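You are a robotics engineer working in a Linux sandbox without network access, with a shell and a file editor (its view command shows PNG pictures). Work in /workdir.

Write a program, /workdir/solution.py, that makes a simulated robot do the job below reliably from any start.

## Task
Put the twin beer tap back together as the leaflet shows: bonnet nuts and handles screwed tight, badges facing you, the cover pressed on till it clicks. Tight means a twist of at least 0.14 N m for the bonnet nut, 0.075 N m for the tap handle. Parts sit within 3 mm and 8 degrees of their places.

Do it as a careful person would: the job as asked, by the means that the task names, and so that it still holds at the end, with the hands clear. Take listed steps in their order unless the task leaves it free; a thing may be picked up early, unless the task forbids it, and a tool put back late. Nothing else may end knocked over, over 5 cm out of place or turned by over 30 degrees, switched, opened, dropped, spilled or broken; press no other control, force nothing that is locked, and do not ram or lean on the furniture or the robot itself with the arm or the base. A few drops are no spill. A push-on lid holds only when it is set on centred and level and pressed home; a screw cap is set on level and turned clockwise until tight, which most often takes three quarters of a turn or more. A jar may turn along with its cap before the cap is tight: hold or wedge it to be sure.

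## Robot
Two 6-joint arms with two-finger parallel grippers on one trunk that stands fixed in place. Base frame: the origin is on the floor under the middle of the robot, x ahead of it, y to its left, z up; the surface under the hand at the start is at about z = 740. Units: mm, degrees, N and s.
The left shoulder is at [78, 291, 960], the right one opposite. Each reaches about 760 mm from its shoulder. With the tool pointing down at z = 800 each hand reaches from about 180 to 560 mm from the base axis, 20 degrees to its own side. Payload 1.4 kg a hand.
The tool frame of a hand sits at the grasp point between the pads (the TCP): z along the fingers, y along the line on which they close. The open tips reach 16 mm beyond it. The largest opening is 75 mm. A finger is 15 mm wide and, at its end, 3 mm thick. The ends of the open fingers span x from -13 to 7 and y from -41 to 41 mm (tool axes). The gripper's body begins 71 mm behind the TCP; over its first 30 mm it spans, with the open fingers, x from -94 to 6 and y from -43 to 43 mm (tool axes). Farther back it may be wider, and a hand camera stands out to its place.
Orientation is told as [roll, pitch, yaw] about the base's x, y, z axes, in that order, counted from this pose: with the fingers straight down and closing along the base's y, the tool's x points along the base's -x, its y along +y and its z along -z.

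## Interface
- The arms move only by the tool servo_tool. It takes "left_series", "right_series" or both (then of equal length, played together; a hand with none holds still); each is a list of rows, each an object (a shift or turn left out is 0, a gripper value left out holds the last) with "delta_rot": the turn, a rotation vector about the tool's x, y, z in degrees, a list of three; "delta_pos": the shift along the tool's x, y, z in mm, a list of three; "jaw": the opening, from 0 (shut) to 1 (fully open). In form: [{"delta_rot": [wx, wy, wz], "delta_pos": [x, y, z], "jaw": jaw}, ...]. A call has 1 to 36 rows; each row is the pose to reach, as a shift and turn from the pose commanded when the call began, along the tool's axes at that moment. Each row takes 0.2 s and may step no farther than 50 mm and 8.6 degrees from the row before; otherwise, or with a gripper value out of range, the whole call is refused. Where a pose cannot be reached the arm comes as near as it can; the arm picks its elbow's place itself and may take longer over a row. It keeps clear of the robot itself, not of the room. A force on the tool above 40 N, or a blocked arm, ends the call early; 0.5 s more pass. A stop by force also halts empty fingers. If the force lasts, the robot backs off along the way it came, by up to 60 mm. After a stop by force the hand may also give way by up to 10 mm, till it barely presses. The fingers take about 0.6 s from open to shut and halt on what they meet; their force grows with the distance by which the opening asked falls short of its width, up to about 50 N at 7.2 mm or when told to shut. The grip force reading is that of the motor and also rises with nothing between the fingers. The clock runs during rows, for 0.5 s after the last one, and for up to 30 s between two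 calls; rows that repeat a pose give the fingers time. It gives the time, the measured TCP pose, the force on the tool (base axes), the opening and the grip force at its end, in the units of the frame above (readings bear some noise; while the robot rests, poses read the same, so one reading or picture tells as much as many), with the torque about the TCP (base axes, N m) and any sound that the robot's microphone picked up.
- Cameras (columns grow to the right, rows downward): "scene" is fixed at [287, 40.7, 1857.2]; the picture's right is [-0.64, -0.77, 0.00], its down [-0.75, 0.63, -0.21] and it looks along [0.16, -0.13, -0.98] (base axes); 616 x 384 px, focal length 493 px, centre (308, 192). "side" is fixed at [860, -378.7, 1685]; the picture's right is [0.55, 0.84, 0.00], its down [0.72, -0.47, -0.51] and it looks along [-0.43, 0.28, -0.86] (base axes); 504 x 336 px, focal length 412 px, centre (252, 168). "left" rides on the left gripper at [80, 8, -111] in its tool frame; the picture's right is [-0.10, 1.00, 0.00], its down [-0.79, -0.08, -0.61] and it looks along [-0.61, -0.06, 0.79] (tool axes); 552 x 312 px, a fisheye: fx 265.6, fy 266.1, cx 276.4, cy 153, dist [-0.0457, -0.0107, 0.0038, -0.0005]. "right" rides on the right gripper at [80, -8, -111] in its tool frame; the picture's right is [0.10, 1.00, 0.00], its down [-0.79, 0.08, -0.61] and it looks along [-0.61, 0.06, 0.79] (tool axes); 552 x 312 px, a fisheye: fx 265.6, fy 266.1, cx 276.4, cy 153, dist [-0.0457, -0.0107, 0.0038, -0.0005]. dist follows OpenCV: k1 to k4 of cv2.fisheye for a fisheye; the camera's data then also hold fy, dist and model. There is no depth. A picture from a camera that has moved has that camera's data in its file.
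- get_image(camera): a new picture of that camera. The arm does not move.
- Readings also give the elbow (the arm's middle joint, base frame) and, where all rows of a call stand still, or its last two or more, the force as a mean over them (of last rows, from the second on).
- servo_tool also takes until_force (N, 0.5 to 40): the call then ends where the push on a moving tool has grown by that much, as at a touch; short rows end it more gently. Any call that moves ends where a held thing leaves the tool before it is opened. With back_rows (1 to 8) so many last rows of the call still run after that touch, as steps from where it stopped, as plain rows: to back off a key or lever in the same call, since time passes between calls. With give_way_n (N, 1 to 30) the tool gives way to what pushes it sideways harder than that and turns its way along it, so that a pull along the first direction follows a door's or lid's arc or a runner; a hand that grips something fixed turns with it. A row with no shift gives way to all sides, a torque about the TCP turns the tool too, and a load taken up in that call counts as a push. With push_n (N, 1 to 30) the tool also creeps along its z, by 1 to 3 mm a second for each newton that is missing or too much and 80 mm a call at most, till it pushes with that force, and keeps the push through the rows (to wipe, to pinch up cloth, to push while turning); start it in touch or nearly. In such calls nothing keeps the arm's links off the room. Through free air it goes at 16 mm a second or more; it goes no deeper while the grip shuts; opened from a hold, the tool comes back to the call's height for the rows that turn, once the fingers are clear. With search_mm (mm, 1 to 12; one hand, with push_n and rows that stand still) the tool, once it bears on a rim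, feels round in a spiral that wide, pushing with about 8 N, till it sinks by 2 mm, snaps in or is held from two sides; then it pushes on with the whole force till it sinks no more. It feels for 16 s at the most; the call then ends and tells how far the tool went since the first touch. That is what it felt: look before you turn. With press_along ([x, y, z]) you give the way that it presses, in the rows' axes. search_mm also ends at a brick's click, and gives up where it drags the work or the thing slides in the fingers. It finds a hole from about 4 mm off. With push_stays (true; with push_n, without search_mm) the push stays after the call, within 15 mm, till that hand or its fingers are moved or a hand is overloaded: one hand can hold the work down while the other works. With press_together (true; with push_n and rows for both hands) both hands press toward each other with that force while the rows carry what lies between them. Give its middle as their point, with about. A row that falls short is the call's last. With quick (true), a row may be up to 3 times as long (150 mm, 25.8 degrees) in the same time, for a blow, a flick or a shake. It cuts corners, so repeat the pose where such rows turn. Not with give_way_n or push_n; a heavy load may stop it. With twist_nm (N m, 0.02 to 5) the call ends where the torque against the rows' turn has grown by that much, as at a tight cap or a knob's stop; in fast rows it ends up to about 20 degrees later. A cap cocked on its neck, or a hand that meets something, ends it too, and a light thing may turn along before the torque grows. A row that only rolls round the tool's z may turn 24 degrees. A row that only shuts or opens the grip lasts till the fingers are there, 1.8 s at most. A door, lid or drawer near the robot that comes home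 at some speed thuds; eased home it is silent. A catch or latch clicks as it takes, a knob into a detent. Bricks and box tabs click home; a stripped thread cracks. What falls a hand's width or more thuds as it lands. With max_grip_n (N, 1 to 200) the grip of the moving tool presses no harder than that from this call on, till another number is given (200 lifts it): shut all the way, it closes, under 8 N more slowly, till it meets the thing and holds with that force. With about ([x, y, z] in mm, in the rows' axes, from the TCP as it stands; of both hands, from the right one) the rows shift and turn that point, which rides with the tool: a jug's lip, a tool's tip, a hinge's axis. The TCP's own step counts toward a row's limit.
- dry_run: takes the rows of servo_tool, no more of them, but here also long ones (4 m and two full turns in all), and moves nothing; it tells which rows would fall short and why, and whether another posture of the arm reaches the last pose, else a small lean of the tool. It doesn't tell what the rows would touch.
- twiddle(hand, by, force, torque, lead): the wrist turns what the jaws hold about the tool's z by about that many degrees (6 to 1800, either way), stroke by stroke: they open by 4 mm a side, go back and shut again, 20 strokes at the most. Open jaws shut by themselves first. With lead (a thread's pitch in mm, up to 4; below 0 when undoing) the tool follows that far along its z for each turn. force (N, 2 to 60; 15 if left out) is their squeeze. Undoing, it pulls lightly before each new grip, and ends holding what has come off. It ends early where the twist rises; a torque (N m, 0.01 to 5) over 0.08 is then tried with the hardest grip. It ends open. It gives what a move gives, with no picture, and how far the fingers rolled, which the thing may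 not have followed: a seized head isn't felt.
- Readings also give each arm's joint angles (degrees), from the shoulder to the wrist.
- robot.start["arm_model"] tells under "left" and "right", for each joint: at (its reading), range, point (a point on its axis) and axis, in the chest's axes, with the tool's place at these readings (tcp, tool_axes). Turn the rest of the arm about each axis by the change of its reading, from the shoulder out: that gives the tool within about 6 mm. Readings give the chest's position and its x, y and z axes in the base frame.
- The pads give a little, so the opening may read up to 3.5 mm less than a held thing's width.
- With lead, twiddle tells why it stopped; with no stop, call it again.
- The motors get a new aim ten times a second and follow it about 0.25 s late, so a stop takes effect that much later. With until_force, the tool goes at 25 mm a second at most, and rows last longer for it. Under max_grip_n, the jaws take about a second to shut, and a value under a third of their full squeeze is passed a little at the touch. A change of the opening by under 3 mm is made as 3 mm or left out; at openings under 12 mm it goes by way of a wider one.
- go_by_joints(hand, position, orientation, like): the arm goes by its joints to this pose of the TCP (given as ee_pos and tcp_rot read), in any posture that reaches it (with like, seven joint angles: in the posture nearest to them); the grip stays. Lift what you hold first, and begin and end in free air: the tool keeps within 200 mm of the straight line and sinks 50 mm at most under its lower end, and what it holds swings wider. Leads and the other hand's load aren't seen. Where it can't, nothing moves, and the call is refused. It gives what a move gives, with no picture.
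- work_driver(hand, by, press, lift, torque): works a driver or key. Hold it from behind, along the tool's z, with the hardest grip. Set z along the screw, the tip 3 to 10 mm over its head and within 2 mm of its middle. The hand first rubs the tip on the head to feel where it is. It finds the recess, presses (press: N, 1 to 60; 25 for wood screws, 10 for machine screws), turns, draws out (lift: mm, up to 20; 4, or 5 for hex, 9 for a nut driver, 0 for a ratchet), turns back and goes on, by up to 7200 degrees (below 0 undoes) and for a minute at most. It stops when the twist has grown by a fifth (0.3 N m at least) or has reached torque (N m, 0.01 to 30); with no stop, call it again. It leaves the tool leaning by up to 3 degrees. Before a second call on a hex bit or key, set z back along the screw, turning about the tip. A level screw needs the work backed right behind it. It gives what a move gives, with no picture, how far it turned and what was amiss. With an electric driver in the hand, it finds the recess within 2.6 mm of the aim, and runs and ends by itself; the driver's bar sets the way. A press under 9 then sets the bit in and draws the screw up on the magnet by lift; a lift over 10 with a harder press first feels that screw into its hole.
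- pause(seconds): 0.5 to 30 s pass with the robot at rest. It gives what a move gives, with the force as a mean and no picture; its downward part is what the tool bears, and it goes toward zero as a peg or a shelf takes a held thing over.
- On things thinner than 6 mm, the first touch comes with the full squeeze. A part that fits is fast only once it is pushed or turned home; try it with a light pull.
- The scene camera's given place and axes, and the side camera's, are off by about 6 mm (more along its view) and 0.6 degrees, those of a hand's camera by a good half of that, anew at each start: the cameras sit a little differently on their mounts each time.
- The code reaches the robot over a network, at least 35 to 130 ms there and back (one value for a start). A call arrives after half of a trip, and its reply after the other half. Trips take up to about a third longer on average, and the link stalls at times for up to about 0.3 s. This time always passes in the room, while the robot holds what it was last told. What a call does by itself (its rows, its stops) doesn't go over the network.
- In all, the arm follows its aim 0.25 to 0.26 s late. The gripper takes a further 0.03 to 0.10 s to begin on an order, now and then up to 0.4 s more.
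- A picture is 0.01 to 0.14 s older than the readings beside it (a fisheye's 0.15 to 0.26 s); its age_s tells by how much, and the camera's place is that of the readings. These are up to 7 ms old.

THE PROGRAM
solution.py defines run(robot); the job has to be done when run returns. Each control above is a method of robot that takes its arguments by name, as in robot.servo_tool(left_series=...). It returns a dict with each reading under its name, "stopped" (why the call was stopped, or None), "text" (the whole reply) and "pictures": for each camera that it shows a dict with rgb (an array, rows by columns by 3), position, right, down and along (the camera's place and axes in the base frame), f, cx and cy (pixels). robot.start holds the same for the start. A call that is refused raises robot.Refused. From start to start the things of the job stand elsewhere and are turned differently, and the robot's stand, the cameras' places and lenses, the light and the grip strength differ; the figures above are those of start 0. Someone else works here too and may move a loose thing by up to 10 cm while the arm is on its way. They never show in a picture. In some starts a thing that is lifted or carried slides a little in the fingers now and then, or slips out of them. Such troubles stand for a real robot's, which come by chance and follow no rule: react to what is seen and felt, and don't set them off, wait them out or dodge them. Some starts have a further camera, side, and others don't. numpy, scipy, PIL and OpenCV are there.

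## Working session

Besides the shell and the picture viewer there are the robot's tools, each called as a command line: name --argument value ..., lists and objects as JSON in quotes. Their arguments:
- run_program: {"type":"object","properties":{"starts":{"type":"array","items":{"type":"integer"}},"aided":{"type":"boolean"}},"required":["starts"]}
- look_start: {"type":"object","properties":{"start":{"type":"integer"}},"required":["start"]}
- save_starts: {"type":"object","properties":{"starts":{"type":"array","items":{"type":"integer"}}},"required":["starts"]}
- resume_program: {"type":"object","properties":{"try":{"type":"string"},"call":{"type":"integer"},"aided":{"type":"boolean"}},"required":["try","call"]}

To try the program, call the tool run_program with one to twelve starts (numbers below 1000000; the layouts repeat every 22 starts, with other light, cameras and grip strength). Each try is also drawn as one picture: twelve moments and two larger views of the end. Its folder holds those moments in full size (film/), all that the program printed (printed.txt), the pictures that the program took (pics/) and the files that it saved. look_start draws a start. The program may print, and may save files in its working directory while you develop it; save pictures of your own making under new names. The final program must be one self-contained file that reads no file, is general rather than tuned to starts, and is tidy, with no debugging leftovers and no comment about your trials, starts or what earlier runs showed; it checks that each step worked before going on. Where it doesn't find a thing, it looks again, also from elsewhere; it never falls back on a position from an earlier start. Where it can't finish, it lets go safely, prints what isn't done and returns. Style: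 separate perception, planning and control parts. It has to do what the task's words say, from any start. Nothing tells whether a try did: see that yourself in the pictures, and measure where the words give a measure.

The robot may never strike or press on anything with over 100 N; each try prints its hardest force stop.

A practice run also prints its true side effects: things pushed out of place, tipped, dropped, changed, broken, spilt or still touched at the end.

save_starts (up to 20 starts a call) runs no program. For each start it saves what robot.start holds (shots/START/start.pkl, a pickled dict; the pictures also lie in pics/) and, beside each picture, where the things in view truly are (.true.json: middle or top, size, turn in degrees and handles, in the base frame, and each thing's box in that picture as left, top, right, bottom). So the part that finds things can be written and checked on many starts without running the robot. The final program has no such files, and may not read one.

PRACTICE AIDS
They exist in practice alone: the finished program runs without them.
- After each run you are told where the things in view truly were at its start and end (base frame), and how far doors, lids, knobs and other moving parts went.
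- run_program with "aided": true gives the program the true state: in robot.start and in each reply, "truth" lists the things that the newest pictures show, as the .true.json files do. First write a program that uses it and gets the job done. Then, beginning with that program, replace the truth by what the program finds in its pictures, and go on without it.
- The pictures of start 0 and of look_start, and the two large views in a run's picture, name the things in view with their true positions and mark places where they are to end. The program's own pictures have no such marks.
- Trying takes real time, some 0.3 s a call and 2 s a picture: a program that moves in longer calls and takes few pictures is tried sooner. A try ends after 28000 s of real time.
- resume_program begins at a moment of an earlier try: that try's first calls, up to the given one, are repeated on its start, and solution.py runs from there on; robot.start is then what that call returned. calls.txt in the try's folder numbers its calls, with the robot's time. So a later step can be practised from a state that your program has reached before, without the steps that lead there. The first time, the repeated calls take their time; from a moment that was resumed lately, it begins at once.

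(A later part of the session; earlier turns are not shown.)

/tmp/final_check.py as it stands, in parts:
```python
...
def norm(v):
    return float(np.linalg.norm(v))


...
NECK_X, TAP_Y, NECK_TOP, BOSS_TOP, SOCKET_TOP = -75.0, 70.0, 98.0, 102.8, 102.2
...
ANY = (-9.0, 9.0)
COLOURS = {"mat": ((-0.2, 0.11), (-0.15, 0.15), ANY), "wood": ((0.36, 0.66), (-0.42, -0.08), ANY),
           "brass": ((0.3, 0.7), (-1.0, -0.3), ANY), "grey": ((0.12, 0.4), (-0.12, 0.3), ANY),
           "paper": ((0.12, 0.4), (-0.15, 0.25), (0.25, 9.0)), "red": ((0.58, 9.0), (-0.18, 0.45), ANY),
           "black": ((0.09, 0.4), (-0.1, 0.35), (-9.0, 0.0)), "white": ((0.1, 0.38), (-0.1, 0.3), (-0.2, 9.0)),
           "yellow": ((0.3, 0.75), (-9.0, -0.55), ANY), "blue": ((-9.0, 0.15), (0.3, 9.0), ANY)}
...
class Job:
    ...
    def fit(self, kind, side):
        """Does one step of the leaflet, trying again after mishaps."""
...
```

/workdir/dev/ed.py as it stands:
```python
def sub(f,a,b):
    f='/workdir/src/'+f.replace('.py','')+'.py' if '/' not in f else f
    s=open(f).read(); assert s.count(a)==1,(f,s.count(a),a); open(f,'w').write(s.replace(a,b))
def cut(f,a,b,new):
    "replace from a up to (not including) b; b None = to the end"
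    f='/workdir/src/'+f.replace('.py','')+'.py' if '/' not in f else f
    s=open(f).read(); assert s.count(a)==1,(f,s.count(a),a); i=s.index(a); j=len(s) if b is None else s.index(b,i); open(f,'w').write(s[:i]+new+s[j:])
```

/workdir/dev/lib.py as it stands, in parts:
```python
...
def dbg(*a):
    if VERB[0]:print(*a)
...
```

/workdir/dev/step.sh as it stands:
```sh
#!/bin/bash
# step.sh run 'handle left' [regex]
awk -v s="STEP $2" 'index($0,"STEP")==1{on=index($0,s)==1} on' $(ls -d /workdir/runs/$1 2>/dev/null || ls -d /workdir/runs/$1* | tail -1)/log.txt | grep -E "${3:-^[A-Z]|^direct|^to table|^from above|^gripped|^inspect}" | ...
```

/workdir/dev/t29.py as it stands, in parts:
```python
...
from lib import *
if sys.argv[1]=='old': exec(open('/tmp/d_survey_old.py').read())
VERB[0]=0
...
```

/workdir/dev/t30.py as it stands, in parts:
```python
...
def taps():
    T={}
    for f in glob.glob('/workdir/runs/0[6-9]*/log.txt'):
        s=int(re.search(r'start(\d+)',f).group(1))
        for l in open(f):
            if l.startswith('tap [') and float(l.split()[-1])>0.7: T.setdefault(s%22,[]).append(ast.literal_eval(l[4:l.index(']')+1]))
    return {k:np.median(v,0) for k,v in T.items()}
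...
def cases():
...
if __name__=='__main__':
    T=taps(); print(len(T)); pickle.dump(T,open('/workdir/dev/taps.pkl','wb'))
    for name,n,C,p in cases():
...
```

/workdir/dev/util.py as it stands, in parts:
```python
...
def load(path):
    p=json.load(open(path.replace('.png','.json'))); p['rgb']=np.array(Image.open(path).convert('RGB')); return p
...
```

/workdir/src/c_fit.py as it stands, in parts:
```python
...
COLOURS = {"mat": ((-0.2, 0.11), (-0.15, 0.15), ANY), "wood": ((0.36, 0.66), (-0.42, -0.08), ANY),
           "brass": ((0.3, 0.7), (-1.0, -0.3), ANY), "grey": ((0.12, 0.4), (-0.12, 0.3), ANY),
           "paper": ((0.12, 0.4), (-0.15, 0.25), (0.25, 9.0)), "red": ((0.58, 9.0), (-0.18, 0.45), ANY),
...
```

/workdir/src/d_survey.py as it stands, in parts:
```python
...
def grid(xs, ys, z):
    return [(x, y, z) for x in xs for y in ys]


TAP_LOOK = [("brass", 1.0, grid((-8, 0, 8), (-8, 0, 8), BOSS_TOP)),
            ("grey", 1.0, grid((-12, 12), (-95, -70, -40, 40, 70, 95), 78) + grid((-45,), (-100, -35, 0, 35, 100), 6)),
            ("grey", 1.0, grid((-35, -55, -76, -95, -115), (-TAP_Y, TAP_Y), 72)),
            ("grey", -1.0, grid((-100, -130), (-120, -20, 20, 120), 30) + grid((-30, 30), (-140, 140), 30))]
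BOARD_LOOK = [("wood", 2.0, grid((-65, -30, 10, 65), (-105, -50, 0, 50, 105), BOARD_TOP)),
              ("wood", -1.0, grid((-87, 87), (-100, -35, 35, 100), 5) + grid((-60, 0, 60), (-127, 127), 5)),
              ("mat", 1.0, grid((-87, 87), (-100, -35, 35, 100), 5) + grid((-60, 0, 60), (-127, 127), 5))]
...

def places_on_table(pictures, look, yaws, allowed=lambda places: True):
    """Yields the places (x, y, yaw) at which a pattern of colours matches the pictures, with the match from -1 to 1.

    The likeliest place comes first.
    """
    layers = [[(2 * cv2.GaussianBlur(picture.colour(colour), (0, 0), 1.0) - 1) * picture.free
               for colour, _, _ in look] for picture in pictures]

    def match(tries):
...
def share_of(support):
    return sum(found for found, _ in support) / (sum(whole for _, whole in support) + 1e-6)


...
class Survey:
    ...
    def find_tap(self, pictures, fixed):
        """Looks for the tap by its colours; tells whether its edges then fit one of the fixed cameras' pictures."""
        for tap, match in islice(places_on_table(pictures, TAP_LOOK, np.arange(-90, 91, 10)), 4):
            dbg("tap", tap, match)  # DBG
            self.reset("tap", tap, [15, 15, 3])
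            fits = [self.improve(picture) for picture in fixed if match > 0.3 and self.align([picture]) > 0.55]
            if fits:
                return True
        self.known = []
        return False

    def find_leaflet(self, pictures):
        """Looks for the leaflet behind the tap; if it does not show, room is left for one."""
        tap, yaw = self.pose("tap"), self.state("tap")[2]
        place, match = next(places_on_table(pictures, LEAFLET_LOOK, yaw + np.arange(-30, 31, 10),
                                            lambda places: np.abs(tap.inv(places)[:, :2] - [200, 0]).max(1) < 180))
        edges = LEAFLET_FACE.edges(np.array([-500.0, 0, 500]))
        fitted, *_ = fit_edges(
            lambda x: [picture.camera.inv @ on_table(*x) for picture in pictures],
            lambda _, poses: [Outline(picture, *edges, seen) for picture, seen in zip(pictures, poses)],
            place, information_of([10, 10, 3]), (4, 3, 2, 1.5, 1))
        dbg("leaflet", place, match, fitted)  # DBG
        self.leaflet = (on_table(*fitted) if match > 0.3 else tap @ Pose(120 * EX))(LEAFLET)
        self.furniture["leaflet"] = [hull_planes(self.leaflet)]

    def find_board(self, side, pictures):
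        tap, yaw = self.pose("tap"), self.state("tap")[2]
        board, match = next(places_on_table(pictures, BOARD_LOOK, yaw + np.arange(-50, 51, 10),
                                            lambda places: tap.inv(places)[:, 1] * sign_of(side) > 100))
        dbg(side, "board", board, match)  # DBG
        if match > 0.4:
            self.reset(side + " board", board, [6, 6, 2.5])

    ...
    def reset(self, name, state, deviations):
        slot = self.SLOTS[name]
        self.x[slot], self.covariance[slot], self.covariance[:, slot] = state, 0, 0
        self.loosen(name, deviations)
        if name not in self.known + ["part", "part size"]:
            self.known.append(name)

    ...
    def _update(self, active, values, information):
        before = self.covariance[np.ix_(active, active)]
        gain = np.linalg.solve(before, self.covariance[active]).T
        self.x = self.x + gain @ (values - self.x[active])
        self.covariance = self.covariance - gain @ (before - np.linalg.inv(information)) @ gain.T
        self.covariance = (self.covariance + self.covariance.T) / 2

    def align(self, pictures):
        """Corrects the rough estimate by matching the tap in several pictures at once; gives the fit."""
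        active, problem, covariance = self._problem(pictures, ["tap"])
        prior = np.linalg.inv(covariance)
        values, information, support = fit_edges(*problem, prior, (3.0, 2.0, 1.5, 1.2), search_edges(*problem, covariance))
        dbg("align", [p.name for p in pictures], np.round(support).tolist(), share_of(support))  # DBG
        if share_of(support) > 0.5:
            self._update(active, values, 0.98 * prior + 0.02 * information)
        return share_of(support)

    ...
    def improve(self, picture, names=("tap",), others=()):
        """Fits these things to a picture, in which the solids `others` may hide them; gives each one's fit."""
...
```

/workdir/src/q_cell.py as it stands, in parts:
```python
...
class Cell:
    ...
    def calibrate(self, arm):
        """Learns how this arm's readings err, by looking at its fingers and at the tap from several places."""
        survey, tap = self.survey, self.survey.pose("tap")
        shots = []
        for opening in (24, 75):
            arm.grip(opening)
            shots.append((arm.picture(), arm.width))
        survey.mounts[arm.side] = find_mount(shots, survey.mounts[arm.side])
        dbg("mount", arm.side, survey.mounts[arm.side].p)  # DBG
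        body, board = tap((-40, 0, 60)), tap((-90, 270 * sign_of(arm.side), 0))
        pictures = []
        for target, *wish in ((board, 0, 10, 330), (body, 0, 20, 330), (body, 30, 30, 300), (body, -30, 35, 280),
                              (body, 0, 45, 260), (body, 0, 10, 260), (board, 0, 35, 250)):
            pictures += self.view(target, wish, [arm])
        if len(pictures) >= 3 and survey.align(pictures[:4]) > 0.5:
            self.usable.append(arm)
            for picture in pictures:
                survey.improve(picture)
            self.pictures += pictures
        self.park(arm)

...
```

```bash
cd /workdir && cat > /tmp/x.py <<'EOF'
from ed import *
cut('d_survey','        for tap, match in islice(','    def find_leaflet(','''        for tap, match in itertools.islice(places_on_table(pictures, TAP_LOOK, np.arange(-90, 91, 10)), 4):
            dbg("tap", tap, match)  # DBG
            self.reset("tap", tap, [15, 15, 3])
            found = False
            for picture in fixed:
                if match > 0.3 and self.align([picture], 0.55):
                    self.improve(picture)
                    found = True
            if found:
                return True
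        return False

''')
sub('d_survey','''    def align(self, pictures):
        """Corrects the rough estimate by matching the tap in several pictures at once; gives the fit."""''','''    def align(self, pictures, least_fit):
        """Corrects the rough estimate by matching the tap in several pictures at once; tells whether it fitted."""''')
sub('d_survey','''        if share_of(support) > 0.5:
            self._update(active, values, 0.98 * prior + 0.02 * information)
        return share_of(support)''','''        if share_of(support) > least_fit:
            self._update(active, values, 0.98 * prior + 0.02 * information)
        return share_of(support) > least_fit''')
sub('q_cell','survey.align(pictures[:4]) > 0.5','survey.align(pictures[:4], 0.5)')
EOF
dev/py /tmp/x.py; grep -n "align(" src/*.py; sed -n '/def find_tap/,/def find_leaflet/p' src/d_survey.py; sed -n '/def park/,/def picture/p' src/q_cell.py; grep -n "known" src/d_survey.py | head -20
cat > /tmp/x.py <<'EOF'
from t30 import *
import lib
T=pickle.load(open('/workdir/dev/taps.pkl','rb'))
COLOURS['gold']=((0.15,0.7),(-1.0,-0.22),ANY)
body,sp=TAP_LOOK[1][2],TAP_LOOK[2][2]; around=TAP_LOOK[3][2]
boss=TAP_LOOK[0][2]
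between=grid((-85,-115),(-110,-32,0,32,110),60)
V={'old':TAP_LOOK,
 'a':[('gold',0.7,boss),('grey',1,body),('grey',1,sp),('mat',1,around)],
 'b':[('gold',0.7,boss),('grey',1,body),('grey',1,sp),('mat',1,between+around)],
 'c':[('gold',0.7,boss),('grey',1,body),('grey',1,sp),('mat',1.5,between+around)],
 'd':[('gold',1,boss),('grey',1,body),('mat',-1,sp),('mat',1.5,between+around)],
}
res={k:[] for k in V}
for name,n,C,p in cases():
    for k,L in V.items():
        c=list(itertools.islice(places_on_table([p],L,np.arange(-90,91,10)),4))
        ok=[norm((x-T[n%22])[:2])<45 and abs(x[2]-T[n%22][2])<10 for x,m in c]
        r=ok.index(True) if any(ok) else 9
        mt=c[r][1] if r<9 else 0; mf=max(m for (x,m),o in zip(c,ok) if not o)
        res[k].append((name,r,mt,mf))
for k,v in res.items():
    print(k,'rank>0:',[(a,r) for a,r,_,_ in v if r],'lowest margins',sorted((round(mt-mf,2),round(mt,2),a) for a,r,mt,mf in v)[:8],'median',np.median([mt-mf for _,_,mt,mf in v]).round(2))
EOF
time dev/py /tmp/x.py
```

```text
src/d_survey.py:231:                if match > 0.3 and self.align([picture], 0.55):
src/d_survey.py:359:    def align(self, pictures, least_fit):
src/q_cell.py:97:        if len(pictures) >= 3 and survey.align(pictures[:4], 0.5):
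    def find_tap(self, pictures, fixed):
        """Looks for the tap by its colours; tells whether its edges then fit one of the fixed cameras' pictures."""
        for tap, match in itertools.islice(places_on_table(pictures, TAP_LOOK, np.arange(-90, 91, 10)), 4):
            dbg("tap", tap, match)  # DBG
            self.reset("tap", tap, [15, 15, 3])
            found = False
            for picture in fixed:
                if match > 0.3 and self.align([picture], 0.55):
                    self.improve(picture)
                    found = True
            if found:
                return True
        return False

    def find_leaflet(self, pictures):
    def park(self, arm, turn=0):
        goal = PARKED[arm.side] + [turn, 0, 0, 0, 0, 0]
        if joint_way(arm.joints, goal) > 40:
            arm.travel(goal, self.room(arm))

    def picture(self, camera):
112:        self.mounts, self.joints, self.known, self.furniture = {}, {}, [], {}
183:        found = [solid for name in self.known for solid in self.shapes[name].at(self.pose(name))]
189:        for name in self.known:
262:        self.known = ["tap"]
273:        if name not in self.known + ["part", "part size"]:
274:            self.known.append(name)
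282:        for name in self.known:Traceback (most recent call last):
  File "/tmp/x.py", line 17, in <module>
    c=list(itertools.islice(places_on_table([p],L,np.arange(-90,91,10)),4))
  File "/workdir/src/d_survey.py", line 45, in places_on_table
    rough = np.concatenate([match(part) for part in np.array_split(places, len(yaws))])
                            ~~~~~^^^^^^
  File "/workdir/src/d_survey.py", line 36, in match
    world = np.stack([tries[:, :1] + c * x - s * y, tries[:, 1:2] + s * x + c * y, 0 * c + z + TABLE], -1)
                                     ~~^~~
ValueError: operands could not be broadcast together with shapes (1,4998,3) (9,) 

real	0m0.507s
user	0m0.399s
sys	0m0.084s
```

```bash
cd /workdir && cp /tmp/x.py dev/t31.py && cat > /tmp/e.py <<'EOF'
from ed import *
sub('d_survey','allowed=lambda places: True):','allowed=lambda places: places[:, 0] > 0):')
sub('d_survey','''            if found:
                return True
        return False
''','''            if found:
                return True
        self.known = []
        return False
''')
EOF
dev/py /tmp/e.py; time timeout 570 dev/py t31.py
```

```text
old rank>0: [('shot5010', 2), ('shot5019', 1), ('shot5041', 9), ('run70', 9), ('run114', 9), ('run126', 9)] lowest margins [(-0.49, 0, 'run126'), (-0.46, 0, 'shot5041'), (-0.4, 0, 'run114'), (-0.39, 0, 'run70'), (-0.06, 0.45, 'shot5010'), (0.04, 0.5, 'shot5019'), (0.14, 0.6, 'run92'), (0.15, 0.55, 'shot8')] median 0.49
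a rank>0: [('shot5019', 9), ('shot5041', 9), ('run70', 9), ('run114', 9)] lowest margins [(-0.52, 0, 'shot5041'), (-0.51, 0, 'run70'), (-0.51, 0, 'shot5019'), (-0.5, 0, 'run114'), (0.07, 0.54, 'shot8'), (0.08, 0.57, 'run92'), (0.11, 0.64, 'run126'), (0.14, 0.71, 'shot5001')] median 0.43
b rank>0: [('shot5019', 2), ('shot5041', 3), ('run70', 9), ('run114', 9)] lowest margins [(-0.44, 0, 'run70'), (-0.43, 0, 'run114'), (-0.07, 0.38, 'shot5041'), (0.02, 0.46, 'shot5019'), (0.07, 0.49, 'shot8'), (0.12, 0.55, 'run92'), (0.2, 0.67, 'run126'), (0.22, 0.7, 'shot5001')] median 0.5
c rank>0: [('shot5019', 3), ('shot5041', 3), ('run70', 9), ('run114', 9)] lowest margins [(-0.44, 0, 'run70'), (-0.41, 0, 'run114'), (-0.08, 0.37, 'shot5041'), (-0.02, 0.43, 'shot5019'), (0.05, 0.46, 'shot8'), (0.12, 0.52, 'run92'), (0.2, 0.66, 'run126'), (0.21, 0.67, 'shot5001')] median 0.49
d rank>0: [('shot5041', 1), ('run70', 9), ('run114', 9)] lowest margins [(-0.4, 0, 'run114'), (-0.39, 0, 'run70'), (-0.0, 0.37, 'shot5041'), (0.04, 0.47, 'shot5019'), (0.14, 0.49, 'shot8'), (0.17, 0.55, 'run92'), (0.25, 0.69, 'shot5001'), (0.29, 0.68, 'shot3')] median 0.52
real	5m47.619s
user	5m46.625s
sys	0m10.269s
```

```bash
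cd /workdir && cat > /tmp/e.py <<'EOF'
from ed import *
cut('d_survey','TAP_LOOK = [','BOARD_LOOK = [','''TAP_LOOK = [("brass", 1.0, grid((-8, 0, 8), (-8, 0, 8), BOSS_TOP)),
            ("grey", 1.0, grid((-12, 12), (-95, -70, -40, 40, 70, 95), 78) + grid((-45,), (-100, -35, 0, 35, 100), 6)),
            ("mat", -1.0, grid((-35, -55, -76, -95, -115), (-TAP_Y, TAP_Y), 72)),
            ("mat", 1.5, grid((-85, -115), (-110, -32, 0, 32, 110), 60) + grid((-100, -130), (-120, -20, 20, 120), 30)
             + grid((-30, 30), (-140, 140), 30))]
''')
sub('c_fit','"brass": ((0.3, 0.7), (-1.0, -0.3), ANY)','"brass": ((0.15, 0.7), (-1.0, -0.22), ANY)')
sub('d_survey','''        if match > 0.4:
            self.reset(side + " board"''','''        if match > 0.25:
            self.reset(side + " board"''')
EOF
dev/py /tmp/e.py; grep -n "adge\|BADGE" src/*.py | cut -c1-170
```

```text
src/a_geometry.py:4:the badge.
src/b_models.py:99:BADGE = Kind("badge", Shape(Box((-2.5, -6, 0), (2.5, 6, 18), 1.0),
src/b_models.py:104:    """Where a lever or a badge stands on its board."""
src/b_models.py:108:SEAT_HEIGHTS = {COVER: 96.0, SEAT_RING: 93.2, LEVER: 79.2, FRICTION_RING: 113.8, NUT: 92.0, HANDLE: 139.0, BADGE: 86.5}
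src/b_models.py:111:                 FRICTION_RING: STEM_TOP, NUT: STEM_TOP, HANDLE: STEM_TOP, BADGE: SOCKET_TOP}
src/b_models.py:112:TOO_HIGH = {COVER: 4.0, SEAT_RING: 3.0, LEVER: 3.0, FRICTION_RING: 5.0, NUT: 8.0, HANDLE: 9.0, BADGE: 3.0}
src/b_models.py:113:RACK_DEPTHS, RACK_LEANS = {LEVER: 26.0, BADGE: 16.0}, {LEVER: (0,), BADGE: (0, 6, -6)}
src/b_models.py:121:    return Pose((0.0 if kind in (COVER, BADGE) else NECK_X, y, SEAT_HEIGHTS[kind]))
src/n_grasps.py:30:    if kind is BADGE:
src/n_grasps.py:52:    spins = [Pose(R=rz(spin)) for spin in range(0, 360, 360 if kind is BADGE else 180 if kind is LEVER else step)]
src/n_grasps.py:56:GRASPS = {kind: grasps_of(kind) for kind in LOOSE_KINDS + (LEVER, BADGE)}
src/q_cell.py:14:        self.racked = {(kind, side): Part(kind, Pose(), 0.0, guided=True) for side in SIDES for kind in (LEVER, BADGE)}
src/q_cell.py:78:        """Puts the levers and badges where their boards are now."""
src/q_cell.py:192:        """The lever or the badge on the board of this side, with close pictures of it."""
src/r_carry.py:97:        survey.loosen_grip([1, 3, 1, 5, 4, 4] if kind is BADGE else [0.5, 3, 0.5, 3, 1, 3])
src/r_carry.py:249:        """Sets a lever or a badge back into the rack on the board of this side."""
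src/t_job.py:7:STEPS = [(COVER, "left")] + [(kind, side) for kind in (SEAT_RING, LEVER, FRICTION_RING, NUT, HANDLE, BADGE) for side in SIDES]
src/t_job.py:13:    SEATED_FIT = {COVER: 0.52, SEAT_RING: 0.54, LEVER: 0.44, FRICTION_RING: 0.56, NUT: 0.44, HANDLE: 0.56, BADGE: 0.56}
src/t_job.py:84:        most_tilt = 15 if kind is LEVER else 7 if kind is BADGE and fussy else 9
src/t_job.py:91:        if fit < least + 0.08 or kind in (NUT, BADGE) or self.sits_askew(kind, side, fussy):
```

```bash
cd /workdir && for r in 090_start116 091_start121 091_start127; do for s in left right; do dev/step.sh $r "badge $s" . 190 | tail -22; echo; done; done 2>&1 | cut -c1-190 | grep -v improve | head -120
```

```text
  send l 24 to [620.4,13.9,875.8] err [0.4,2.9,-3.6] [0.3,-0.2,-0.1] F [2.2,0.0,-0.4] T [0.0,-0.08,0.0] w 48.0 54.0  
slide? 0.0 0.66 0.66 [-0.02,-0.34,0.02,-0.2,-0.62,-1.0]
slide? 0.03 0.66 0.66 [-0.32,-0.37,0.35,-0.2,-1.06,-1.02]
T 199 H fit 0.66 off [0.4,0.2,0.8] tilt 0 F [2,0,0]
  send l 2 to [619.9,13.6,876.2] err [0.5,2.9,-3.4] [0.3,-0.3,-0.1] F [-1.8,0.3,-0.9] T [-0.02,0.0,0.03] w 64.0 0.1 {'max_grip_n': 200} 
  send l 4 to [615.7,31.2,903.2] err [1.4,4.7,-4.8] [0.5,0.2,0.4] F [1.7,-0.4,-2.9] T [-0.01,-0.07,0.06] w 64.0 0.1  
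T 200 - fit 0.78 off [0.1,-0.1,0.7] tilt 2 F [2,0,-3]
  send l 15 to [556.1,92.4,974.1] err [1.8,1.9,-2.2] [0.2,-0.2,0.5] F [3.7,-1.0,2.5] T [0.05,-0.03,0.03] w 64.0 0.1  
  send l 17 to [502.8,-24.4,953.6] err [-0.6,0.2,-2.5] [0.2,-0.1,-0.2] F [-5.9,5.8,-1.5] T [-0.03,-0.04,-0.04] w 64.0 0.1  
refind [0.64,0.59]
T 201 - fit 0.64 off [0.1,0.1,1.1] tilt 3 F [-6,6,-2]

slide? 0.0 0.71 0.7 [0.22,0.18,-0.14,-0.14,0.17,0.65]
slide? 0.03 0.71 0.7 [4.41,-0.06,-3.41,-0.23,11.4,0.45]
T 211 H fit 0.71 off [-0.8,-0.8,1.4] tilt 0 F [-8,-1,-1]
  send r 2 to [619.1,-134.8,875.4] err [-0.2,2.7,0.3] [0.4,-0.1,1.2] F [0.3,-0.9,0.2] T [0.02,-0.01,0.01] w 64.2 0.1 {'max_grip_n': 200} 
  send r 4 to [613.9,-149.0,902.9] err [0.3,3.0,-1.1] [0.3,-0.4,0.8] F [6.6,0.3,-0.1] T [0.03,-0.03,-0.03] w 64.2 0.1  
T 212 - fit 0.72 off [-0.7,-0.5,0.8] tilt 2 F [7,0,0]
  send r 11 to [544.1,-198.6,979.8] err [0.7,0.7,2.9] [0.5,-0.5,1.1] F [-1.4,-0.5,1.6] T [-0.02,0.07,0.07] w 64.2 0.0  
  send r 13 to [520.4,-103.1,977.8] err [-0.9,1.8,2.2] [0.4,-0.4,1.2] F [-5.0,-3.8,-2.4] T [0.02,-0.03,0.03] w 64.2 0.0  
refind [0.72,0.68]
T 213 - fit 0.72 off [0.2,0.1,0.4] tilt 6 F [-5,-4,-2]
  send r 11 to [235.5,-296.9,1006.6] err [2.6,-4.5,-0.9] [-0.2,-0.4,0.5] F [3.0,0.0,0.9] T [-0.05,-0.01,-0.02] w 64.2 0.0  

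slide? 0.0 0.79 0.8 [0.5,-0.08,-0.4,-0.09,0.91,-0.27]
slide? 0.03 0.79 0.8 [0.38,-0.09,-0.1,-0.08,1.07,-0.25]
T 146 H fit 0.79 off [0.5,-0.8,0.7] tilt 0 F [-5,3,2]
  send l 2 to [517.5,5.7,875.6] err [-0.3,-0.5,3.1] [-0.2,0.0,-0.2] F [2.3,-1.4,0.7] T [0.02,0.03,0.01] w 64.4 0.1 {'max_grip_n': 200} 
  send l 4 to [517.2,14.9,902.5] err [1.3,-1.2,0.7] [-0.1,-0.2,0.3] F [3.6,-2.5,1.7] T [0.02,-0.05,0.02] w 64.4 0.0  
T 147 - fit 0.78 off [0.5,-1.0,1.2] tilt 4 F [4,-2,2]
  send l 15 to [474.2,73.7,994.0] err [1.5,0.1,1.4] [0.0,-0.4,0.8] F [-1.9,1.0,-0.1] T [0.03,0.0,0.08] w 64.4 0.0  
  send l 10 to [234.0,285.7,1009.9] err [0.8,-1.1,-0.4] [-0.5,-0.1,-0.3] F [1.6,-1.5,0.1] T [-0.03,-0.04,-0.04] w 64.4 0.0  
  send r 11 to [475.9,-70.1,990.7] err [0.3,0.3,0.7] [0.1,0.0,-1.1] F [-6.2,-3.5,-2.6] T [0.04,0.0,-0.09] w 34.5 0.2  
refind [0.78,0.74]
T 148 - fit 0.78 off [0.3,-0.1,1.2] tilt 4 F [2,-2,0]

slide? 0.0 0.74 0.75 [0.97,-0.02,0.01,0.08,1.37,0.38]
slide? 0.03 0.74 0.76 [1.01,-0.04,0.18,0.14,1.59,0.38]
T 155 H fit 0.74 off [-0.3,-0.6,1.5] tilt 0 F [-7,-1,1]
  send r 2 to [516.9,-139.2,876.4] err [-3.1,-0.0,2.2] [0.2,0.4,-0.5] F [-3.7,-0.3,0.5] T [0.05,0.03,-0.01] w 64.4 0.0 {'max_grip_n': 200} 
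  send r 4 to [516.1,-150.0,901.3] err [-1.9,-1.1,-2.9] [-0.0,0.4,-0.7] F [-3.2,0.1,-2.3] T [-0.04,-0.04,-0.05] w 64.4 0.0  
T 156 - fit 0.73 off [0.4,-0.3,2.5] tilt 2 F [-3,0,-2]
  send r 11 to [497.3,-126.9,947.5] err [-1.4,0.1,0.5] [0.5,0.0,-0.3] F [-8.3,-2.7,-3.2] T [0.07,-0.03,0.05] w 64.4 0.1  
  send r 12 to [456.9,-199.3,989.7] err [-2.4,-1.2,-2.1] [-0.0,0.5,-0.9] F [3.5,0.7,-0.1] T [-0.02,0.01,-0.02] w 64.4 0.1  
refind [0.72,0.67]
T 157 - fit 0.72 off [0.6,0.1,1.6] tilt 1 F [4,1,0]
  send r 9 to [221.5,-293.9,1011.1] err [-3.3,2.0,0.1] [0.3,0.3,-0.2] F [1.4,0.8,2.0] T [0.06,0.03,0.02] w 64.4 0.0  

  send l 24 to [577.3,58.4,875.2] err [-0.8,0.1,0.7] [0.2,0.2,0.4] F [-7.0,1.3,-0.7] T [-0.05,-0.05,0.01] w 48.1 54.9  
slide? 0.0 0.78 0.78 [-0.42,-0.35,0.22,0.4,-0.7,-0.09]
slide? 0.03 0.78 0.78 [-0.57,-0.36,0.39,0.42,-0.82,-0.09]
T 150 H fit 0.78 off [-0.2,-0.5,1.7] tilt 0 F [-7,1,-1]
  send l 2 to [577.4,59.1,875.9] err [-0.6,0.6,0.7] [0.2,0.1,0.5] F [-6.8,1.9,-1.6] T [0.0,0.0,0.0] w 64.2 0.0 {'max_grip_n': 200} 
  send l 4 to [575.0,72.6,900.5] err [0.7,-0.4,-3.5] [0.5,0.3,0.9] F [0.0,-1.2,-1.7] T [0.04,-0.02,0.07] w 64.2 0.1  
T 151 - fit 0.78 off [0.1,-0.9,1.4] tilt 1 F [0,-1,-2]
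  send l 10 to [511.1,131.8,977.7] err [2.6,-0.0,-0.3] [0.4,0.0,0.8] F [1.0,0.4,0.3] T [0.04,0.0,0.01] w 64.2 0.0  
  send l 15 to [462.1,16.2,956.7] err [-1.4,-0.4,0.5] [0.4,0.2,0.7] F [-5.0,3.8,-0.7] T [0.0,0.02,-0.04] w 64.2 0.1  
refind [0.72,0.68]
T 152 - fit 0.72 off [0.3,-0.1,1.4] tilt 3 F [-5,4,-1]

slide? 0.0 0.7 0.71 [0.22,0.23,-0.46,-0.35,0.79,0.05]
slide? 0.03 0.7 0.71 [-0.04,0.24,0.09,-0.33,0.94,0.07]
T 163 H fit 0.70 off [-0.8,-0.4,0.1] tilt 0 F [2,0,2]
  send r 2 to [572.8,-87.2,873.0] err [-1.9,3.5,1.4] [0.5,0.1,0.4] F [3.2,1.1,1.1] T [0.04,0.11,0.0] w 64.2 0.0 {'max_grip_n': 200} 
  send r 4 to [571.8,-97.0,898.6] err [0.4,3.7,-2.6] [0.3,0.0,0.1] F [0.4,0.1,-2.6] T [0.0,-0.05,-0.01] w 64.2 0.0  
T 164 - fit 0.67 off [-0.5,-0.2,0.1] tilt 2 F [0,0,-3]
  send r 10 to [449.0,-145.5,1051.1] err [-0.0,3.6,-1.8] [0.8,0.2,-0.1] F [4.3,1.7,2.6] T [0.05,0.0,-0.03] w 64.2 0.0  
  send r 8 to [545.4,-180.7,971.0] err [0.8,1.9,0.5] [-0.0,-0.0,-0.1] F [-7.8,-0.8,-3.6] T [-0.02,-0.03,-0.06] w 64.2 0.0  
refind [0.77,0.74]
T 165 - fit 0.77 off [0.2,0.1,-0.4] tilt 5 F [-8,-1,-4]
  send r 11 to [232.4,-286.2,1007.1] err [-1.2,2.2,0.1] [0.5,-0.1,0.8] F [2.2,1.0,0.9] T [0.03,0.01,0.04] w 64.2 0.1  
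```

```bash
cd /workdir && ls runs/091_start121/film | head -40; sed -n 60,135p src/t_job.py; sed -n 92,122p src/b_models.py
```

```text
00_0s.png
01_49s.png
02_98s.png
03_160s.png
04_236s.png
05_371s.png
06_518s.png
07_754s.png
08_886s.png
09_1094s.png
10_1230s.png
11_1456s.png
    def move_part(self, kind, side, may_rest, fussy):
        """Moves a part on to its seat, or else prepares for that by one move; tells whether it is on its seat."""
        cell, wanted = self.cell, sum(other is kind for other, _ in self.steps)
        self.carry = None
        try:
            part, pictures = (self.askew, []) if self.askew else cell.find(kind, side, wanted, self.lost_at)
        except Hopeless:
            if self.lost_at is not None and self.make_room(self.lost_at + 15 * circle(6)):
                return False
            raise
        self.lost_at = self.askew = None
        route = self.routes(part, side).best(may_rest)
        if (route.cost == np.inf or route.purpose == "drag" or cell.mishaps_at(part)) and self.make_room(part.surface, part):
            return False
        if route.cost == np.inf:
            dbg("Route", kind.name[:4], "inf", self.survey.pose("tap").inv(part.middle).round(), round(part.tilt))  # DBG
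            cell.awkward.append(part.middle)
            cell.setbacks.append((None, part.pose))
            raise Trouble("no hand can take the %s from where it lies" % kind.name)
        self.follow(part, pictures, route, fussy)
        return route.purpose == "fit"

    def sits_askew(self, kind, side, fussy):
        pose, seat = self.survey.pose("part"), self.survey.pose("tap") @ seat_of(kind, side)
        most_tilt = 15 if kind is LEVER else 7 if kind is BADGE and fussy else 9
        return pose.p[2] - seat.p[2] > TOO_HIGH[kind] or angle(pose.axis, UP) > most_tilt

    def check_seat(self, kind, side, fussy):
        """Makes sure that the part which was let go sits on its seat, or on the start of its thread."""
        cell, survey, least = self.cell, self.survey, self.SEATED_FIT[kind]
        fit = self.carry.look() if self.carry else 0.0
        if fit < least + 0.08 or kind in (NUT, BADGE) or self.sits_askew(kind, side, fussy):
            proper = (survey.pose("tap") @ seat_of(kind, side)).shifted(THREAD_LENGTH * UP * (kind in (NUT, HANDLE)))
            guesses = [(proper, [0.6, 0.6, 2, 3, 3, 3])]
            if norm((survey.pose("part").p - proper.p) * [1, 1, 0.4]) < 30:
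                guesses.append((survey.pose("part"), [2, 2, 3, 6, 6, 6]))
            cell.parts.append(expected := Part(kind, guesses[-1][0]))
            try:
                pictures = cell.close_views(expected)
            finally:
                cell.parts.remove(expected)
            fit = survey.refind(guesses, pictures, cell.clutter()) if pictures else fit
            pictures and (snap(pictures[-1], survey, {"part": fit}, kind), rep(self.carry or expected, cell, proper))  # DBG
            if kind is NUT and pictures:
                ring = Part(FRICTION_RING, survey.pose("tap") @ seat_of(FRICTION_RING, side))
                dbg("RED", colour_share(ring, pictures))  # DBG
                least = 0.0 if colour_share(ring, pictures) < self.RING_HIDDEN else np.inf
        if fit < least:
            raise Astray("the %s is not on its place" % kind.name)
        if fit >= self.SEATED_FIT[kind] and self.sits_askew(kind, side, fussy):
            self.askew = Part(kind, survey.pose("part"), guided=True)
            cell.parts.append(self.askew)
            raise Astray("the %s sits askew" % kind.name)

    def let_go(self, side):
        """After a mishap: sets down what is still held, frees the hands, and notes where to look for the part.

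        Tells whether the part may have stayed on its seat.
        """
        carry, cell, on_seat = self.carry, self.cell, False
        if carry:
            cell.setbacks.append((carry.arm.side, (carry.place if carry.taken else carry.pick).tool))
            if not carry.taken:
                cell.awkward.append(carry.part.middle)
                carry.part.match = 0.5 if carry.kind in LOOSE_KINDS else 1.0
            with suppress(Trouble):
                carry.give_up(side)
            on_seat, self.lost_at = carry.at_seat, carry.pose.p
        self.carry = None
        self.survey.hand_over(None)
        for arm in cell.arms.values():
            arm.back_off()
        return on_seat

    def fasten(self, kind, side):
        if kind is COVER:
                [OWN, MIRROR, MIRROR, MIRROR, MIRROR, UNSURE], "grey")
HANDLE = LooseKind("handle", [(0, 0), (4.3, 0), (8.15, 0), (8.15, 16.5), (7.6, 16.5), (11.25, 81), (7, 85), (0, 86)],
                   [UNSURE, UNSURE, OTHER, UNSURE, OWN, OWN, OWN], "black", smooth=(4, 5, 6))
LOOSE_KINDS = (COVER, SEAT_RING, FRICTION_RING, NUT, HANDLE)
LEVER = Kind("ball lever", Shape(Box((-5, -2.2, 0), (5, 2.2, 25), 1.5),
                                 Turned([(0, 24), (6, 24), (7, 28), (9, 28), (9, 32), (3.5, 32), (3.5, 60), (3.9, 60),
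                                         (3.9, 71), (3, 72), (0, 72)], step=1.5, smooth=(1, 2, 6, 7, 8))), 9, 72)
BADGE = Kind("badge", Shape(Box((-2.5, -6, 0), (2.5, 6, 18), 1.0),
                            rod(25, -4, 4, Pose((0, 0, 42), ry(90)), step=2.0)), 25, 67)


def racked(kind, side):
    """Where a lever or a badge stands on its board."""
    return Pose((40, 0, 12)) if kind is LEVER else Pose((40, -75 * sign_of(side), BOARD_TOP))


SEAT_HEIGHTS = {COVER: 96.0, SEAT_RING: 93.2, LEVER: 79.2, FRICTION_RING: 113.8, NUT: 92.0, HANDLE: 139.0, BADGE: 86.5}
STEM_TOP = SEAT_HEIGHTS[LEVER] + LEVER.height
ENTRY_HEIGHTS = {COVER: BOSS_TOP, SEAT_RING: NECK_TOP, LEVER: SEAT_HEIGHTS[SEAT_RING] + SEAT_RING.height,
                 FRICTION_RING: STEM_TOP, NUT: STEM_TOP, HANDLE: STEM_TOP, BADGE: SOCKET_TOP}
TOO_HIGH = {COVER: 4.0, SEAT_RING: 3.0, LEVER: 3.0, FRICTION_RING: 5.0, NUT: 8.0, HANDLE: 9.0, BADGE: 3.0}
RACK_DEPTHS, RACK_LEANS = {LEVER: 26.0, BADGE: 16.0}, {LEVER: (0,), BADGE: (0, 6, -6)}
ENTRY_TILTS = {COVER: -5.0, SEAT_RING: 8.0, LEVER: 8.0}
THREAD_LENGTH, THREAD_PITCH, LEVER_PLAY = 4.2, 1.4, 14.0


def seat_of(kind, side):
    """Where a part belongs, in the tap's frame."""
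    y = 0.0 if kind is COVER else TAP_Y * sign_of(side)
    return Pose((0.0 if kind in (COVER, BADGE) else NECK_X, y, SEAT_HEIGHTS[kind]))
```

```bash
cd /workdir && cat src/r_carry.py; cat dev/mkres.sh; sed -n 26,40p src/n_grasps.py; grep -n "SOCKET" src/b_models.py
```

```text
# ----------------------------------------------------------------------------
# Control: taking a part, carrying it and setting it in place
# ----------------------------------------------------------------------------

DRAG_PUSH = 5.0


class Carry:
    """One part on its way, from the grasp to the release. Heights are those of its foot over its place."""

    FEELING = [(0, 0), (0, 0), (-1.2, 0), (1.2, 0), (0, 1), (0, -1), (-2.4, 0), (2.4, 0), (-1.2, -1), (1.2, 1),
               (-1.2, 1), (1.2, -1), (-3.6, 0), (3.6, 0)]
    ASTRAY = 9.0  # A part this far off its line is beside its place, and is not pushed on.

    def __init__(self, cell, part, route, fussy):
        self.cell, self.survey, self.arm = cell, cell.survey, cell.arms[route.pick.side]
        self.least_fit = 0.46 if fussy and part.kind is not LEVER else 0.4
        self.part, self.kind, self.pick, self.place = part, part.kind, route.pick, route.place
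        self.drift = np.zeros(3)
        self.taken = self.at_seat = False
        self.aim_at("tap", self.place)

    def aim_at(self, base, place):
        """Makes the part's place that of this Hold, to be found by way of the thing `base`."""
        self.base, self.place = base, place
        self.target = self.survey.pose(base).inv @ place.tool @ place.grasp.pose.inv

    @property
    def pose(self):
        return self.survey.pose("part")

    @property
    def holding(self):
        return self.survey.holder is not None and self.arm.width > self.pick.grasp.width - 4.5

    def look(self, fresh=False, carried=False, unseen=0.0):
        """Takes a picture and fits the part and the fixed things to it; gives the part's fit, or `unseen`."""
        survey, picture, clutter = self.survey, self.cell.picture(self.arm.side), self.cell.clutter(self.part)
        if not survey.holder:
            fits = survey.improve(picture, survey.known + ["part"], clutter)
        elif self.holding:
            fits = {"part": survey.check_hold(picture, fresh, carried), **survey.improve(picture, survey.known, clutter)}
        else:
            raise Trouble("the %s slipped out of the fingers" % self.kind.name)
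        snap(picture, self.survey, fits, self.kind)  # DBG
        rep(self)  # DBG
        return fits.get("part", unseen)

    def approach(self, pictures):
        """Brings the open fingers round the part, checking on the way that it is still there."""
        arm, survey, pick, part = self.arm, self.survey, self.pick, self.part
        frame = pick.tool @ pick.grasp.pose.inv
        if part.kind in LOOSE_KINDS:
            guesses = [(frame, [3, 3, 0.4, 1, 1, 6] if part.still else [3, 3, 2, 5, 5, 5])]
        else:
            guesses = [(frame @ Pose(R=ry(lean)), [2, 2, 0.5, 2, 2, 2]) for lean in RACK_LEANS[part.kind]]
        survey.follow(part.kind.shape, *guesses[0])
        survey.refind(guesses, pictures, self.cell.clutter(part))
        self.cell.park(self.cell.other(arm))
        arm.travel(arm.joints_for(pick.tool.shifted(pick.access)), self.cell.room(arm), pick.opening)
        for share in (1.0, 0.4):
            arm.move((self.pose @ pick.grasp.pose).shifted(share * pick.access), within=3)
            if self.look(unseen=1.0) < self.least_fit:
                raise Trouble("the %s is no longer where it was" % part.kind.name)
        tool = self.pose @ pick.grasp.pose
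        arm.move(tool.shifted(0.1 * pick.access), within=1.0)
        arm.move(tool, within=1.2, step=3)
        return tool

    def drag(self, pictures):
        """Presses the shut fingertips on the part and draws it over the table; gives the place where it should be now."""
        arm, tool, tip = self.arm, self.approach(pictures), SHUT_TIPS.mean(0)
        end = self.place.tool.shifted(tool.p - self.pick.tool.p)
        way = (tool.toward(end, share) for share in (0, *np.linspace(0, 1, 30), 1))
        line = [tool, *itertools.takewhile(arm.reaches, way)]
        arm.send([arm.aim_for(pose, -DRAG_PUSH * UP, pose(tip)) for pose in line])
        arm.withdraw(line[-1], self.place.access)
        self.survey.strained(arm.side, 1)
        self.part.match, shift = 0.5, line[-1](tip) - tool(tip)
        self.survey.jolt(np.concatenate([self.part.surface + share * shift for share in (0.5, 1)]))
        return self.pose.shifted(shift)

    def take(self, pictures):
        arm, survey, grasp, kind = self.arm, self.survey, self.pick.grasp, self.kind
        tool = self.approach(pictures)
        arm.grip(0)
        dbg("gripped", arm.width, grasp.width)  # DBG
        if not -3.0 < arm.width - grasp.width < 2.5:
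            arm.grip(self.pick.opening)
            arm.withdraw(tool, self.pick.access)
            raise Trouble("the fingers missed the %s" % kind.name)
        self.cell.parts.remove(self.part)
        self.taken = True
        survey.hand_over(arm.side)
        survey.loosen_grip([1, 3, 1, 5, 4, 4] if kind is BADGE else [0.5, 3, 0.5, 3, 1, 3])
        survey.observe(lambda x: nudged_pose(survey.part_pose, survey.state("part", x))(grasp.centred)[:, 1],
                       [0.3] * len(grasp.centred))
        heights = np.linspace(0, kind.height, 5)
        arm.load = placed(np.array([(0, 0, z, kind.radius + 1) for z in heights]), survey.held)
        for offset in self.pick.legs:
            arm.withdraw(tool, offset)
        if self.look(fresh=True, carried=True) < self.least_fit - 0.05:
            raise Trouble("the %s lies askew in the fingers" % kind.name)

    def tool_for(self, pose):
        """The pose of the tool that gives the held part this one, or, if the arm cannot do that, at least its foot."""
        held, planned = self.survey.held, self.place.tool.R
        wanted = swing(planned @ held.axis, pose.axis) @ planned if self.kind in LOOSE_KINDS else pose.R @ held.R.T
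        for share in np.linspace(1, 0, 11):
            R = rotation(share * turn_of(wanted @ planned.T)) @ planned
            tool = Pose(pose.p - R @ held.p, R)
            if self.arm.reaches(tool):
                break
        return tool

    @property
    def seat(self):
        return self.survey.pose(self.base) @ self.target

    @property
    def height(self):
        return self.pose.p[2] - self.seat.p[2]

    def station(self, height, ahead=0.0, tilt=0.0, across=0.0):
        """The part's pose near its place; `ahead` is away from the hand's camera, and a tilt lowers the near edge."""
        onward = unit((self.place.tool.axis - self.place.tool.R[:, 0]) * [1, 1, 0])
        sideways = cross(UP, onward)
        return self.seat.shifted(height * UP + ahead * onward + across * sideways).turned(rotation(-tilt * sideways))

    def bring(self):
        self.arm.travel(self.arm.joints_for(self.tool_for(self.station(self.place.rise))), self.cell.room(self.arm))
        self.look(carried=True)

    def hover(self, *station, within=1.2):
        """Holds the part at a station in free air, looking until the pictures agree."""
        self.drift = np.zeros(3)
        for _ in range(3):
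            self.arm.move(self.tool_for(self.station(*station)))
            self.look()
            if norm((self.pose.p - self.station(*station).p) * [1, 1, 0.4]) < within:
                break

    def stroke(self, keys):
        """Runs through (rows, pose of the part, downward push) in one go, and looks where the part has got to."""
        aims = [self.arm.aim]
        for rows, pose, push in keys:
            start, goal = aims[-1], self.arm.aim_for(self.tool_for(pose.shifted(-self.drift)), -push * UP, pose.p)
            aims += [start.toward(goal, (k + 1) / rows) for k in range(rows)]
        self.arm.send(aims[1:])
        self.survey.strained(self.arm.side, 2)
        self.look()

    def drag_in(self, edge, tilt, lead, across, sway=3.0, pull=4.0):
        """Sets the part down tilted and a little too far, and drags it back, swaying, till its low edge is caught."""
        self.hover(edge + 5, lead, tilt, across, within=2.0)
        keys = [(4, self.station(edge - 3, lead, tilt, across), 0.0)]
        for k, share in enumerate(np.minimum(np.arange(1, 9) / 6, 1)):
            keys.append((2, self.station(edge - 3 - share, lead - (lead + pull) * share, tilt, sway * (-1) ** k), 3 * share))
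        for k, share in enumerate(np.linspace(1, 0, 7)):
            lean = tilt * max(0, 1.2 * share - 0.2)
            keys.append((2, self.station(edge - 4, -pull * share, lean, sway * share * (-1) ** k), 3.0))
        self.stroke(keys)

    def work_down(self, height, sway=2.0, rows=24, ahead=0.0, across=0.0):
        """Lowers the part to this height while circling, so that it finds its way past edges."""
        start, keys = self.height, []
        for k in range(1, rows + 1):
            x, y, _ = circle(6)[k % 6] * sway * min(1.0, (rows - k) / 6)
            keys.append((1, self.station(start + (height - start) * min(1.0, 1.5 * k / rows), ahead + x, 0, across + y), 0.0))
        self.stroke(keys)

    def lift_to(self, height):
        self.arm.glide(self.tool_for(self.station(height)), step=3)
        self.survey.strained(self.arm.side, 1)

    def pass_edge(self, edge, ahead, across):
        """Tries to get the part's foot past an edge at this height; tells whether it did."""
        tilt = ENTRY_TILTS.get(self.kind)
        past = edge - (2.3 if tilt else 4.0)
        dbg("TRY edge", self.kind.name, ahead, across)  # DBG
        if tilt:
            self.drag_in(edge, tilt, (0.4 if self.kind is SEAT_RING else 1.5) + ahead, across)
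        else:
            self.hover(edge + 3, ahead, 0, across, within=1.0)
            self.work_down(edge - 5.5, 1.5, 18, ahead, across)
        if self.height > past and (self.height < edge - 0.8 or self.kind is LEVER):
            self.work_down(max(edge - 8, -1), 1.5, 18)
        depth, aside = edge - self.height, norm(self.aside)
        fingers_on_rim = self.kind is SEAT_RING and depth > 0.8 and aside < (1.0 if depth > 1.2 else 0.6)
        return fingers_on_rim or self.height < past and aside < self.ASTRAY

    @property
    def aside(self):
        """How far the part's foot is off the line on which it should come down."""
        return (self.pose.p - self.station(self.height).p) * [1, 1, 0]

    def lower(self, height, slack):
        """Works the part down till it is within `slack` of this height, making up for the arm's drifting off the line."""
        for deeper, sway in ((1, 2), (4, 3), (7, 3), (7, 4)):
            dbg("TRY lower", self.kind.name, height, deeper, self.drift)  # DBG
            self.work_down(height - deeper, sway)
            if self.height < height + slack or norm(self.aside) > self.ASTRAY:
                break
            self.drift = np.clip(self.drift + 0.8 * self.aside * (norm(self.aside) > 1.5), -6, 6)

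    def insert(self):
        """Sets the part on its seat or on the start of its thread, feeling for the way ever farther from the likely one."""
        kind = self.kind
        edge, self.at_seat = ENTRY_HEIGHTS[kind] - SEAT_HEIGHTS[kind], True
        for ahead, across in self.FEELING[:8 if kind is SEAT_RING else None]:
            if kind is NUT:
                self.hover(edge - kind.height + 7, ahead, 0, across)
                self.lower(edge - kind.height - 4, 3.0)
                entered = self.height < edge - kind.height - 1
            else:
                entered = self.pass_edge(edge, ahead, across)
            if entered:
                if kind is NUT:
                    self.hover(THREAD_LENGTH + 6)
                if kind not in (COVER, SEAT_RING):
                    goal = {NUT: THREAD_LENGTH - 2, HANDLE: THREAD_LENGTH, FRICTION_RING: 2.0}.get(kind, 0.0)
                    self.lower(goal, 3.0 if kind is NUT else 2.5)
                on_the_rim = kind is NUT and self.height > THREAD_LENGTH + 1.3 and norm(self.aside) > 3
                if self.height < (edge - 9 if kind is FRICTION_RING else TOO_HIGH[kind] + 2) and not on_the_rim:
                    return
            self.lift_to(edge + 8 - kind.height * (kind is NUT))
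        raise Trouble("the %s does not go into its place" % kind.name)

    def set_down(self):
        """Lowers the part on to the table."""
        self.hover(6.0, within=2.5)
        self.arm.glide(self.tool_for(self.station(0.5)), step=3)

    def give_up(self, side):
        """Takes a part that is still held away from its place, and leaves it where it can be taken again."""
        if self.holding and norm(self.aside) < 30:
            self.arm.withdraw(self.arm.pose, UP * max(0.0, self.place.rise - self.height))
        if self.holding:
            self.at_seat = False
            if self.kind in LOOSE_KINDS:
                self.lay_down()
            else:
                self.put_back(side)
            self.release()

    def put_back(self, side):
        """Sets a lever or a badge back into the rack on the board of this side."""
        rack, depth = self.cell.racked[self.kind, side], RACK_DEPTHS[self.kind]
        self.aim_at(side + " board", self.pick)
        self.target = min((racked(self.kind, side) @ turn for turn in symmetries_of(self.kind, False, 180)),
                          key=lambda pose: norm(pose.R - self.target.R))
        self.bring()
        for ahead, across in self.FEELING:
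            if self.pass_edge(depth, ahead, across):
                self.lower(0.0, 2.5)
                break
            self.lift_to(depth + 8)
        self.cell.parts.append(rack)

    def lay_down(self):
        """Takes the part to a free spot on the table, or back, in the attitude in which it was found."""
        arm, held, room = self.arm, self.survey.held, self.cell.room(self.arm)
        reach, options = Reach(self.survey, arm.side, room), [(6.0, self.pick.tool.shifted(2 * UP))]
        for spot, turn in itertools.product(free_spots(self.survey, room, self.kind, arm.side), range(0, 360, 20)):
            R = rz(turn) @ self.pick.tool.R
            lowest = (held(np.concatenate(self.kind.shape.hulls)) @ R.T)[:, 2].min()
            tool = Pose(spot + UP * max(2 - lowest, FINGER_TIP + 3), R)
            options.append((reach.along(tool, [45 * UP], arm.width + 12) + reach.posture(tool), tool))
        for cost, tool in sorted(options, key=first)[:8]:
            if cost < np.inf:
                with suppress(Trouble):
                    arm.travel(arm.joints_for(tool.shifted(45 * UP)), room)
                    arm.glide(tool, step=6)
                    break
            if not self.holding:
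                break

    def release(self):
        """Opens the fingers and draws the hand away."""
        arm, tool = self.arm, self.arm.pose
        self.survey.hand_over(None)
        arm.grip(self.place.opening)
        arm.load = np.zeros((0, 4))
        upright_handle = self.kind is HANDLE and self.pose.axis[2] > 0.7
        arm.withdraw(tool, -50 * tool.axis if upright_handle else self.place.access)
        self.survey.strained(arm.side, 1)
        self.survey.loosen("part", [1, 1, 1.5, 3, 3, 3])
#!/bin/bash
# mkres.sh RUN_startN cp nsteps : builds an experiment that resumes at that checkpoint and does n steps
cd /workdir; cat > dev/x_res.py <<EOT


def run(robot):
    robot = Counted(robot)
    J = restore(robot, '$1/cp_$2.pkl')
    for _ in range($3):
        dbg("STEP", J.steps[0][0].name, J.steps[0][1])
        J.fit(*J.steps[0])
        del J.steps[0]
EOT
dev/build.sh dev/x_res.py; grep "CHECKPOINT $2 " runs/$1/log.txt
                for height, width, cost in ((11, 17, 0.0), (32, 18, 0.6), (50, 20.5, 0.9)) for lean in leans if abs(lean) > 45]
    if kind is LEVER:
        return [Grasp(52, leaning(spin, lean), 8, lean / 60, DEEP_PINCH)
                for spin in range(0, 180, 10) for lean in range(0, 71, 10)]
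    if kind is BADGE:
        rims = [Grasp(42, rx(roll) @ leaning(0, lean), 50, abs(roll) / 90 + abs(lean) / 90, DEEP_PINCH, (4 * EX, -4 * EX))
                for roll in range(-60, 61, 10) for lean in range(-10, 91, 10)]
        faces = [Grasp(42, rx(roll) @ leaning(spin, 0), 8, 0.6 + abs(roll) / 120, DEEP_PINCH, (9 * EY, -9 * EY, 9 * UP))
                 for roll in range(-90, 91, 10) for spin in (90, -90)]
        return rims + faces
    height, pinch = {COVER: 9.3, SEAT_RING: 11, FRICTION_RING: 8.3, NUT: 21}[kind], DEEP_PINCH if kind is NUT else TIP_PINCH
    return [Grasp(height, leaning(0, lean), 2 * kind.radius, abs(lean) / 60, pinch) for lean in leans]


def spare_grasps_of(kind):
8:NECK_X, TAP_Y, NECK_TOP, BOSS_TOP, SOCKET_TOP = -75.0, 70.0, 98.0, 102.8, 102.2
26:                   Box((-8.9, y - 11.6, 62), (8.9, y + 11.6, SOCKET_TOP), 2.5),
27:                   Box((-3.4, y - 6.6, SOCKET_TOP - 1), (3.4, y + 6.6, SOCKET_TOP), 2, solid=False, top_only=True),
111:                 FRICTION_RING: STEM_TOP, NUT: STEM_TOP, HANDLE: STEM_TOP, BADGE: SOCKET_TOP}
```

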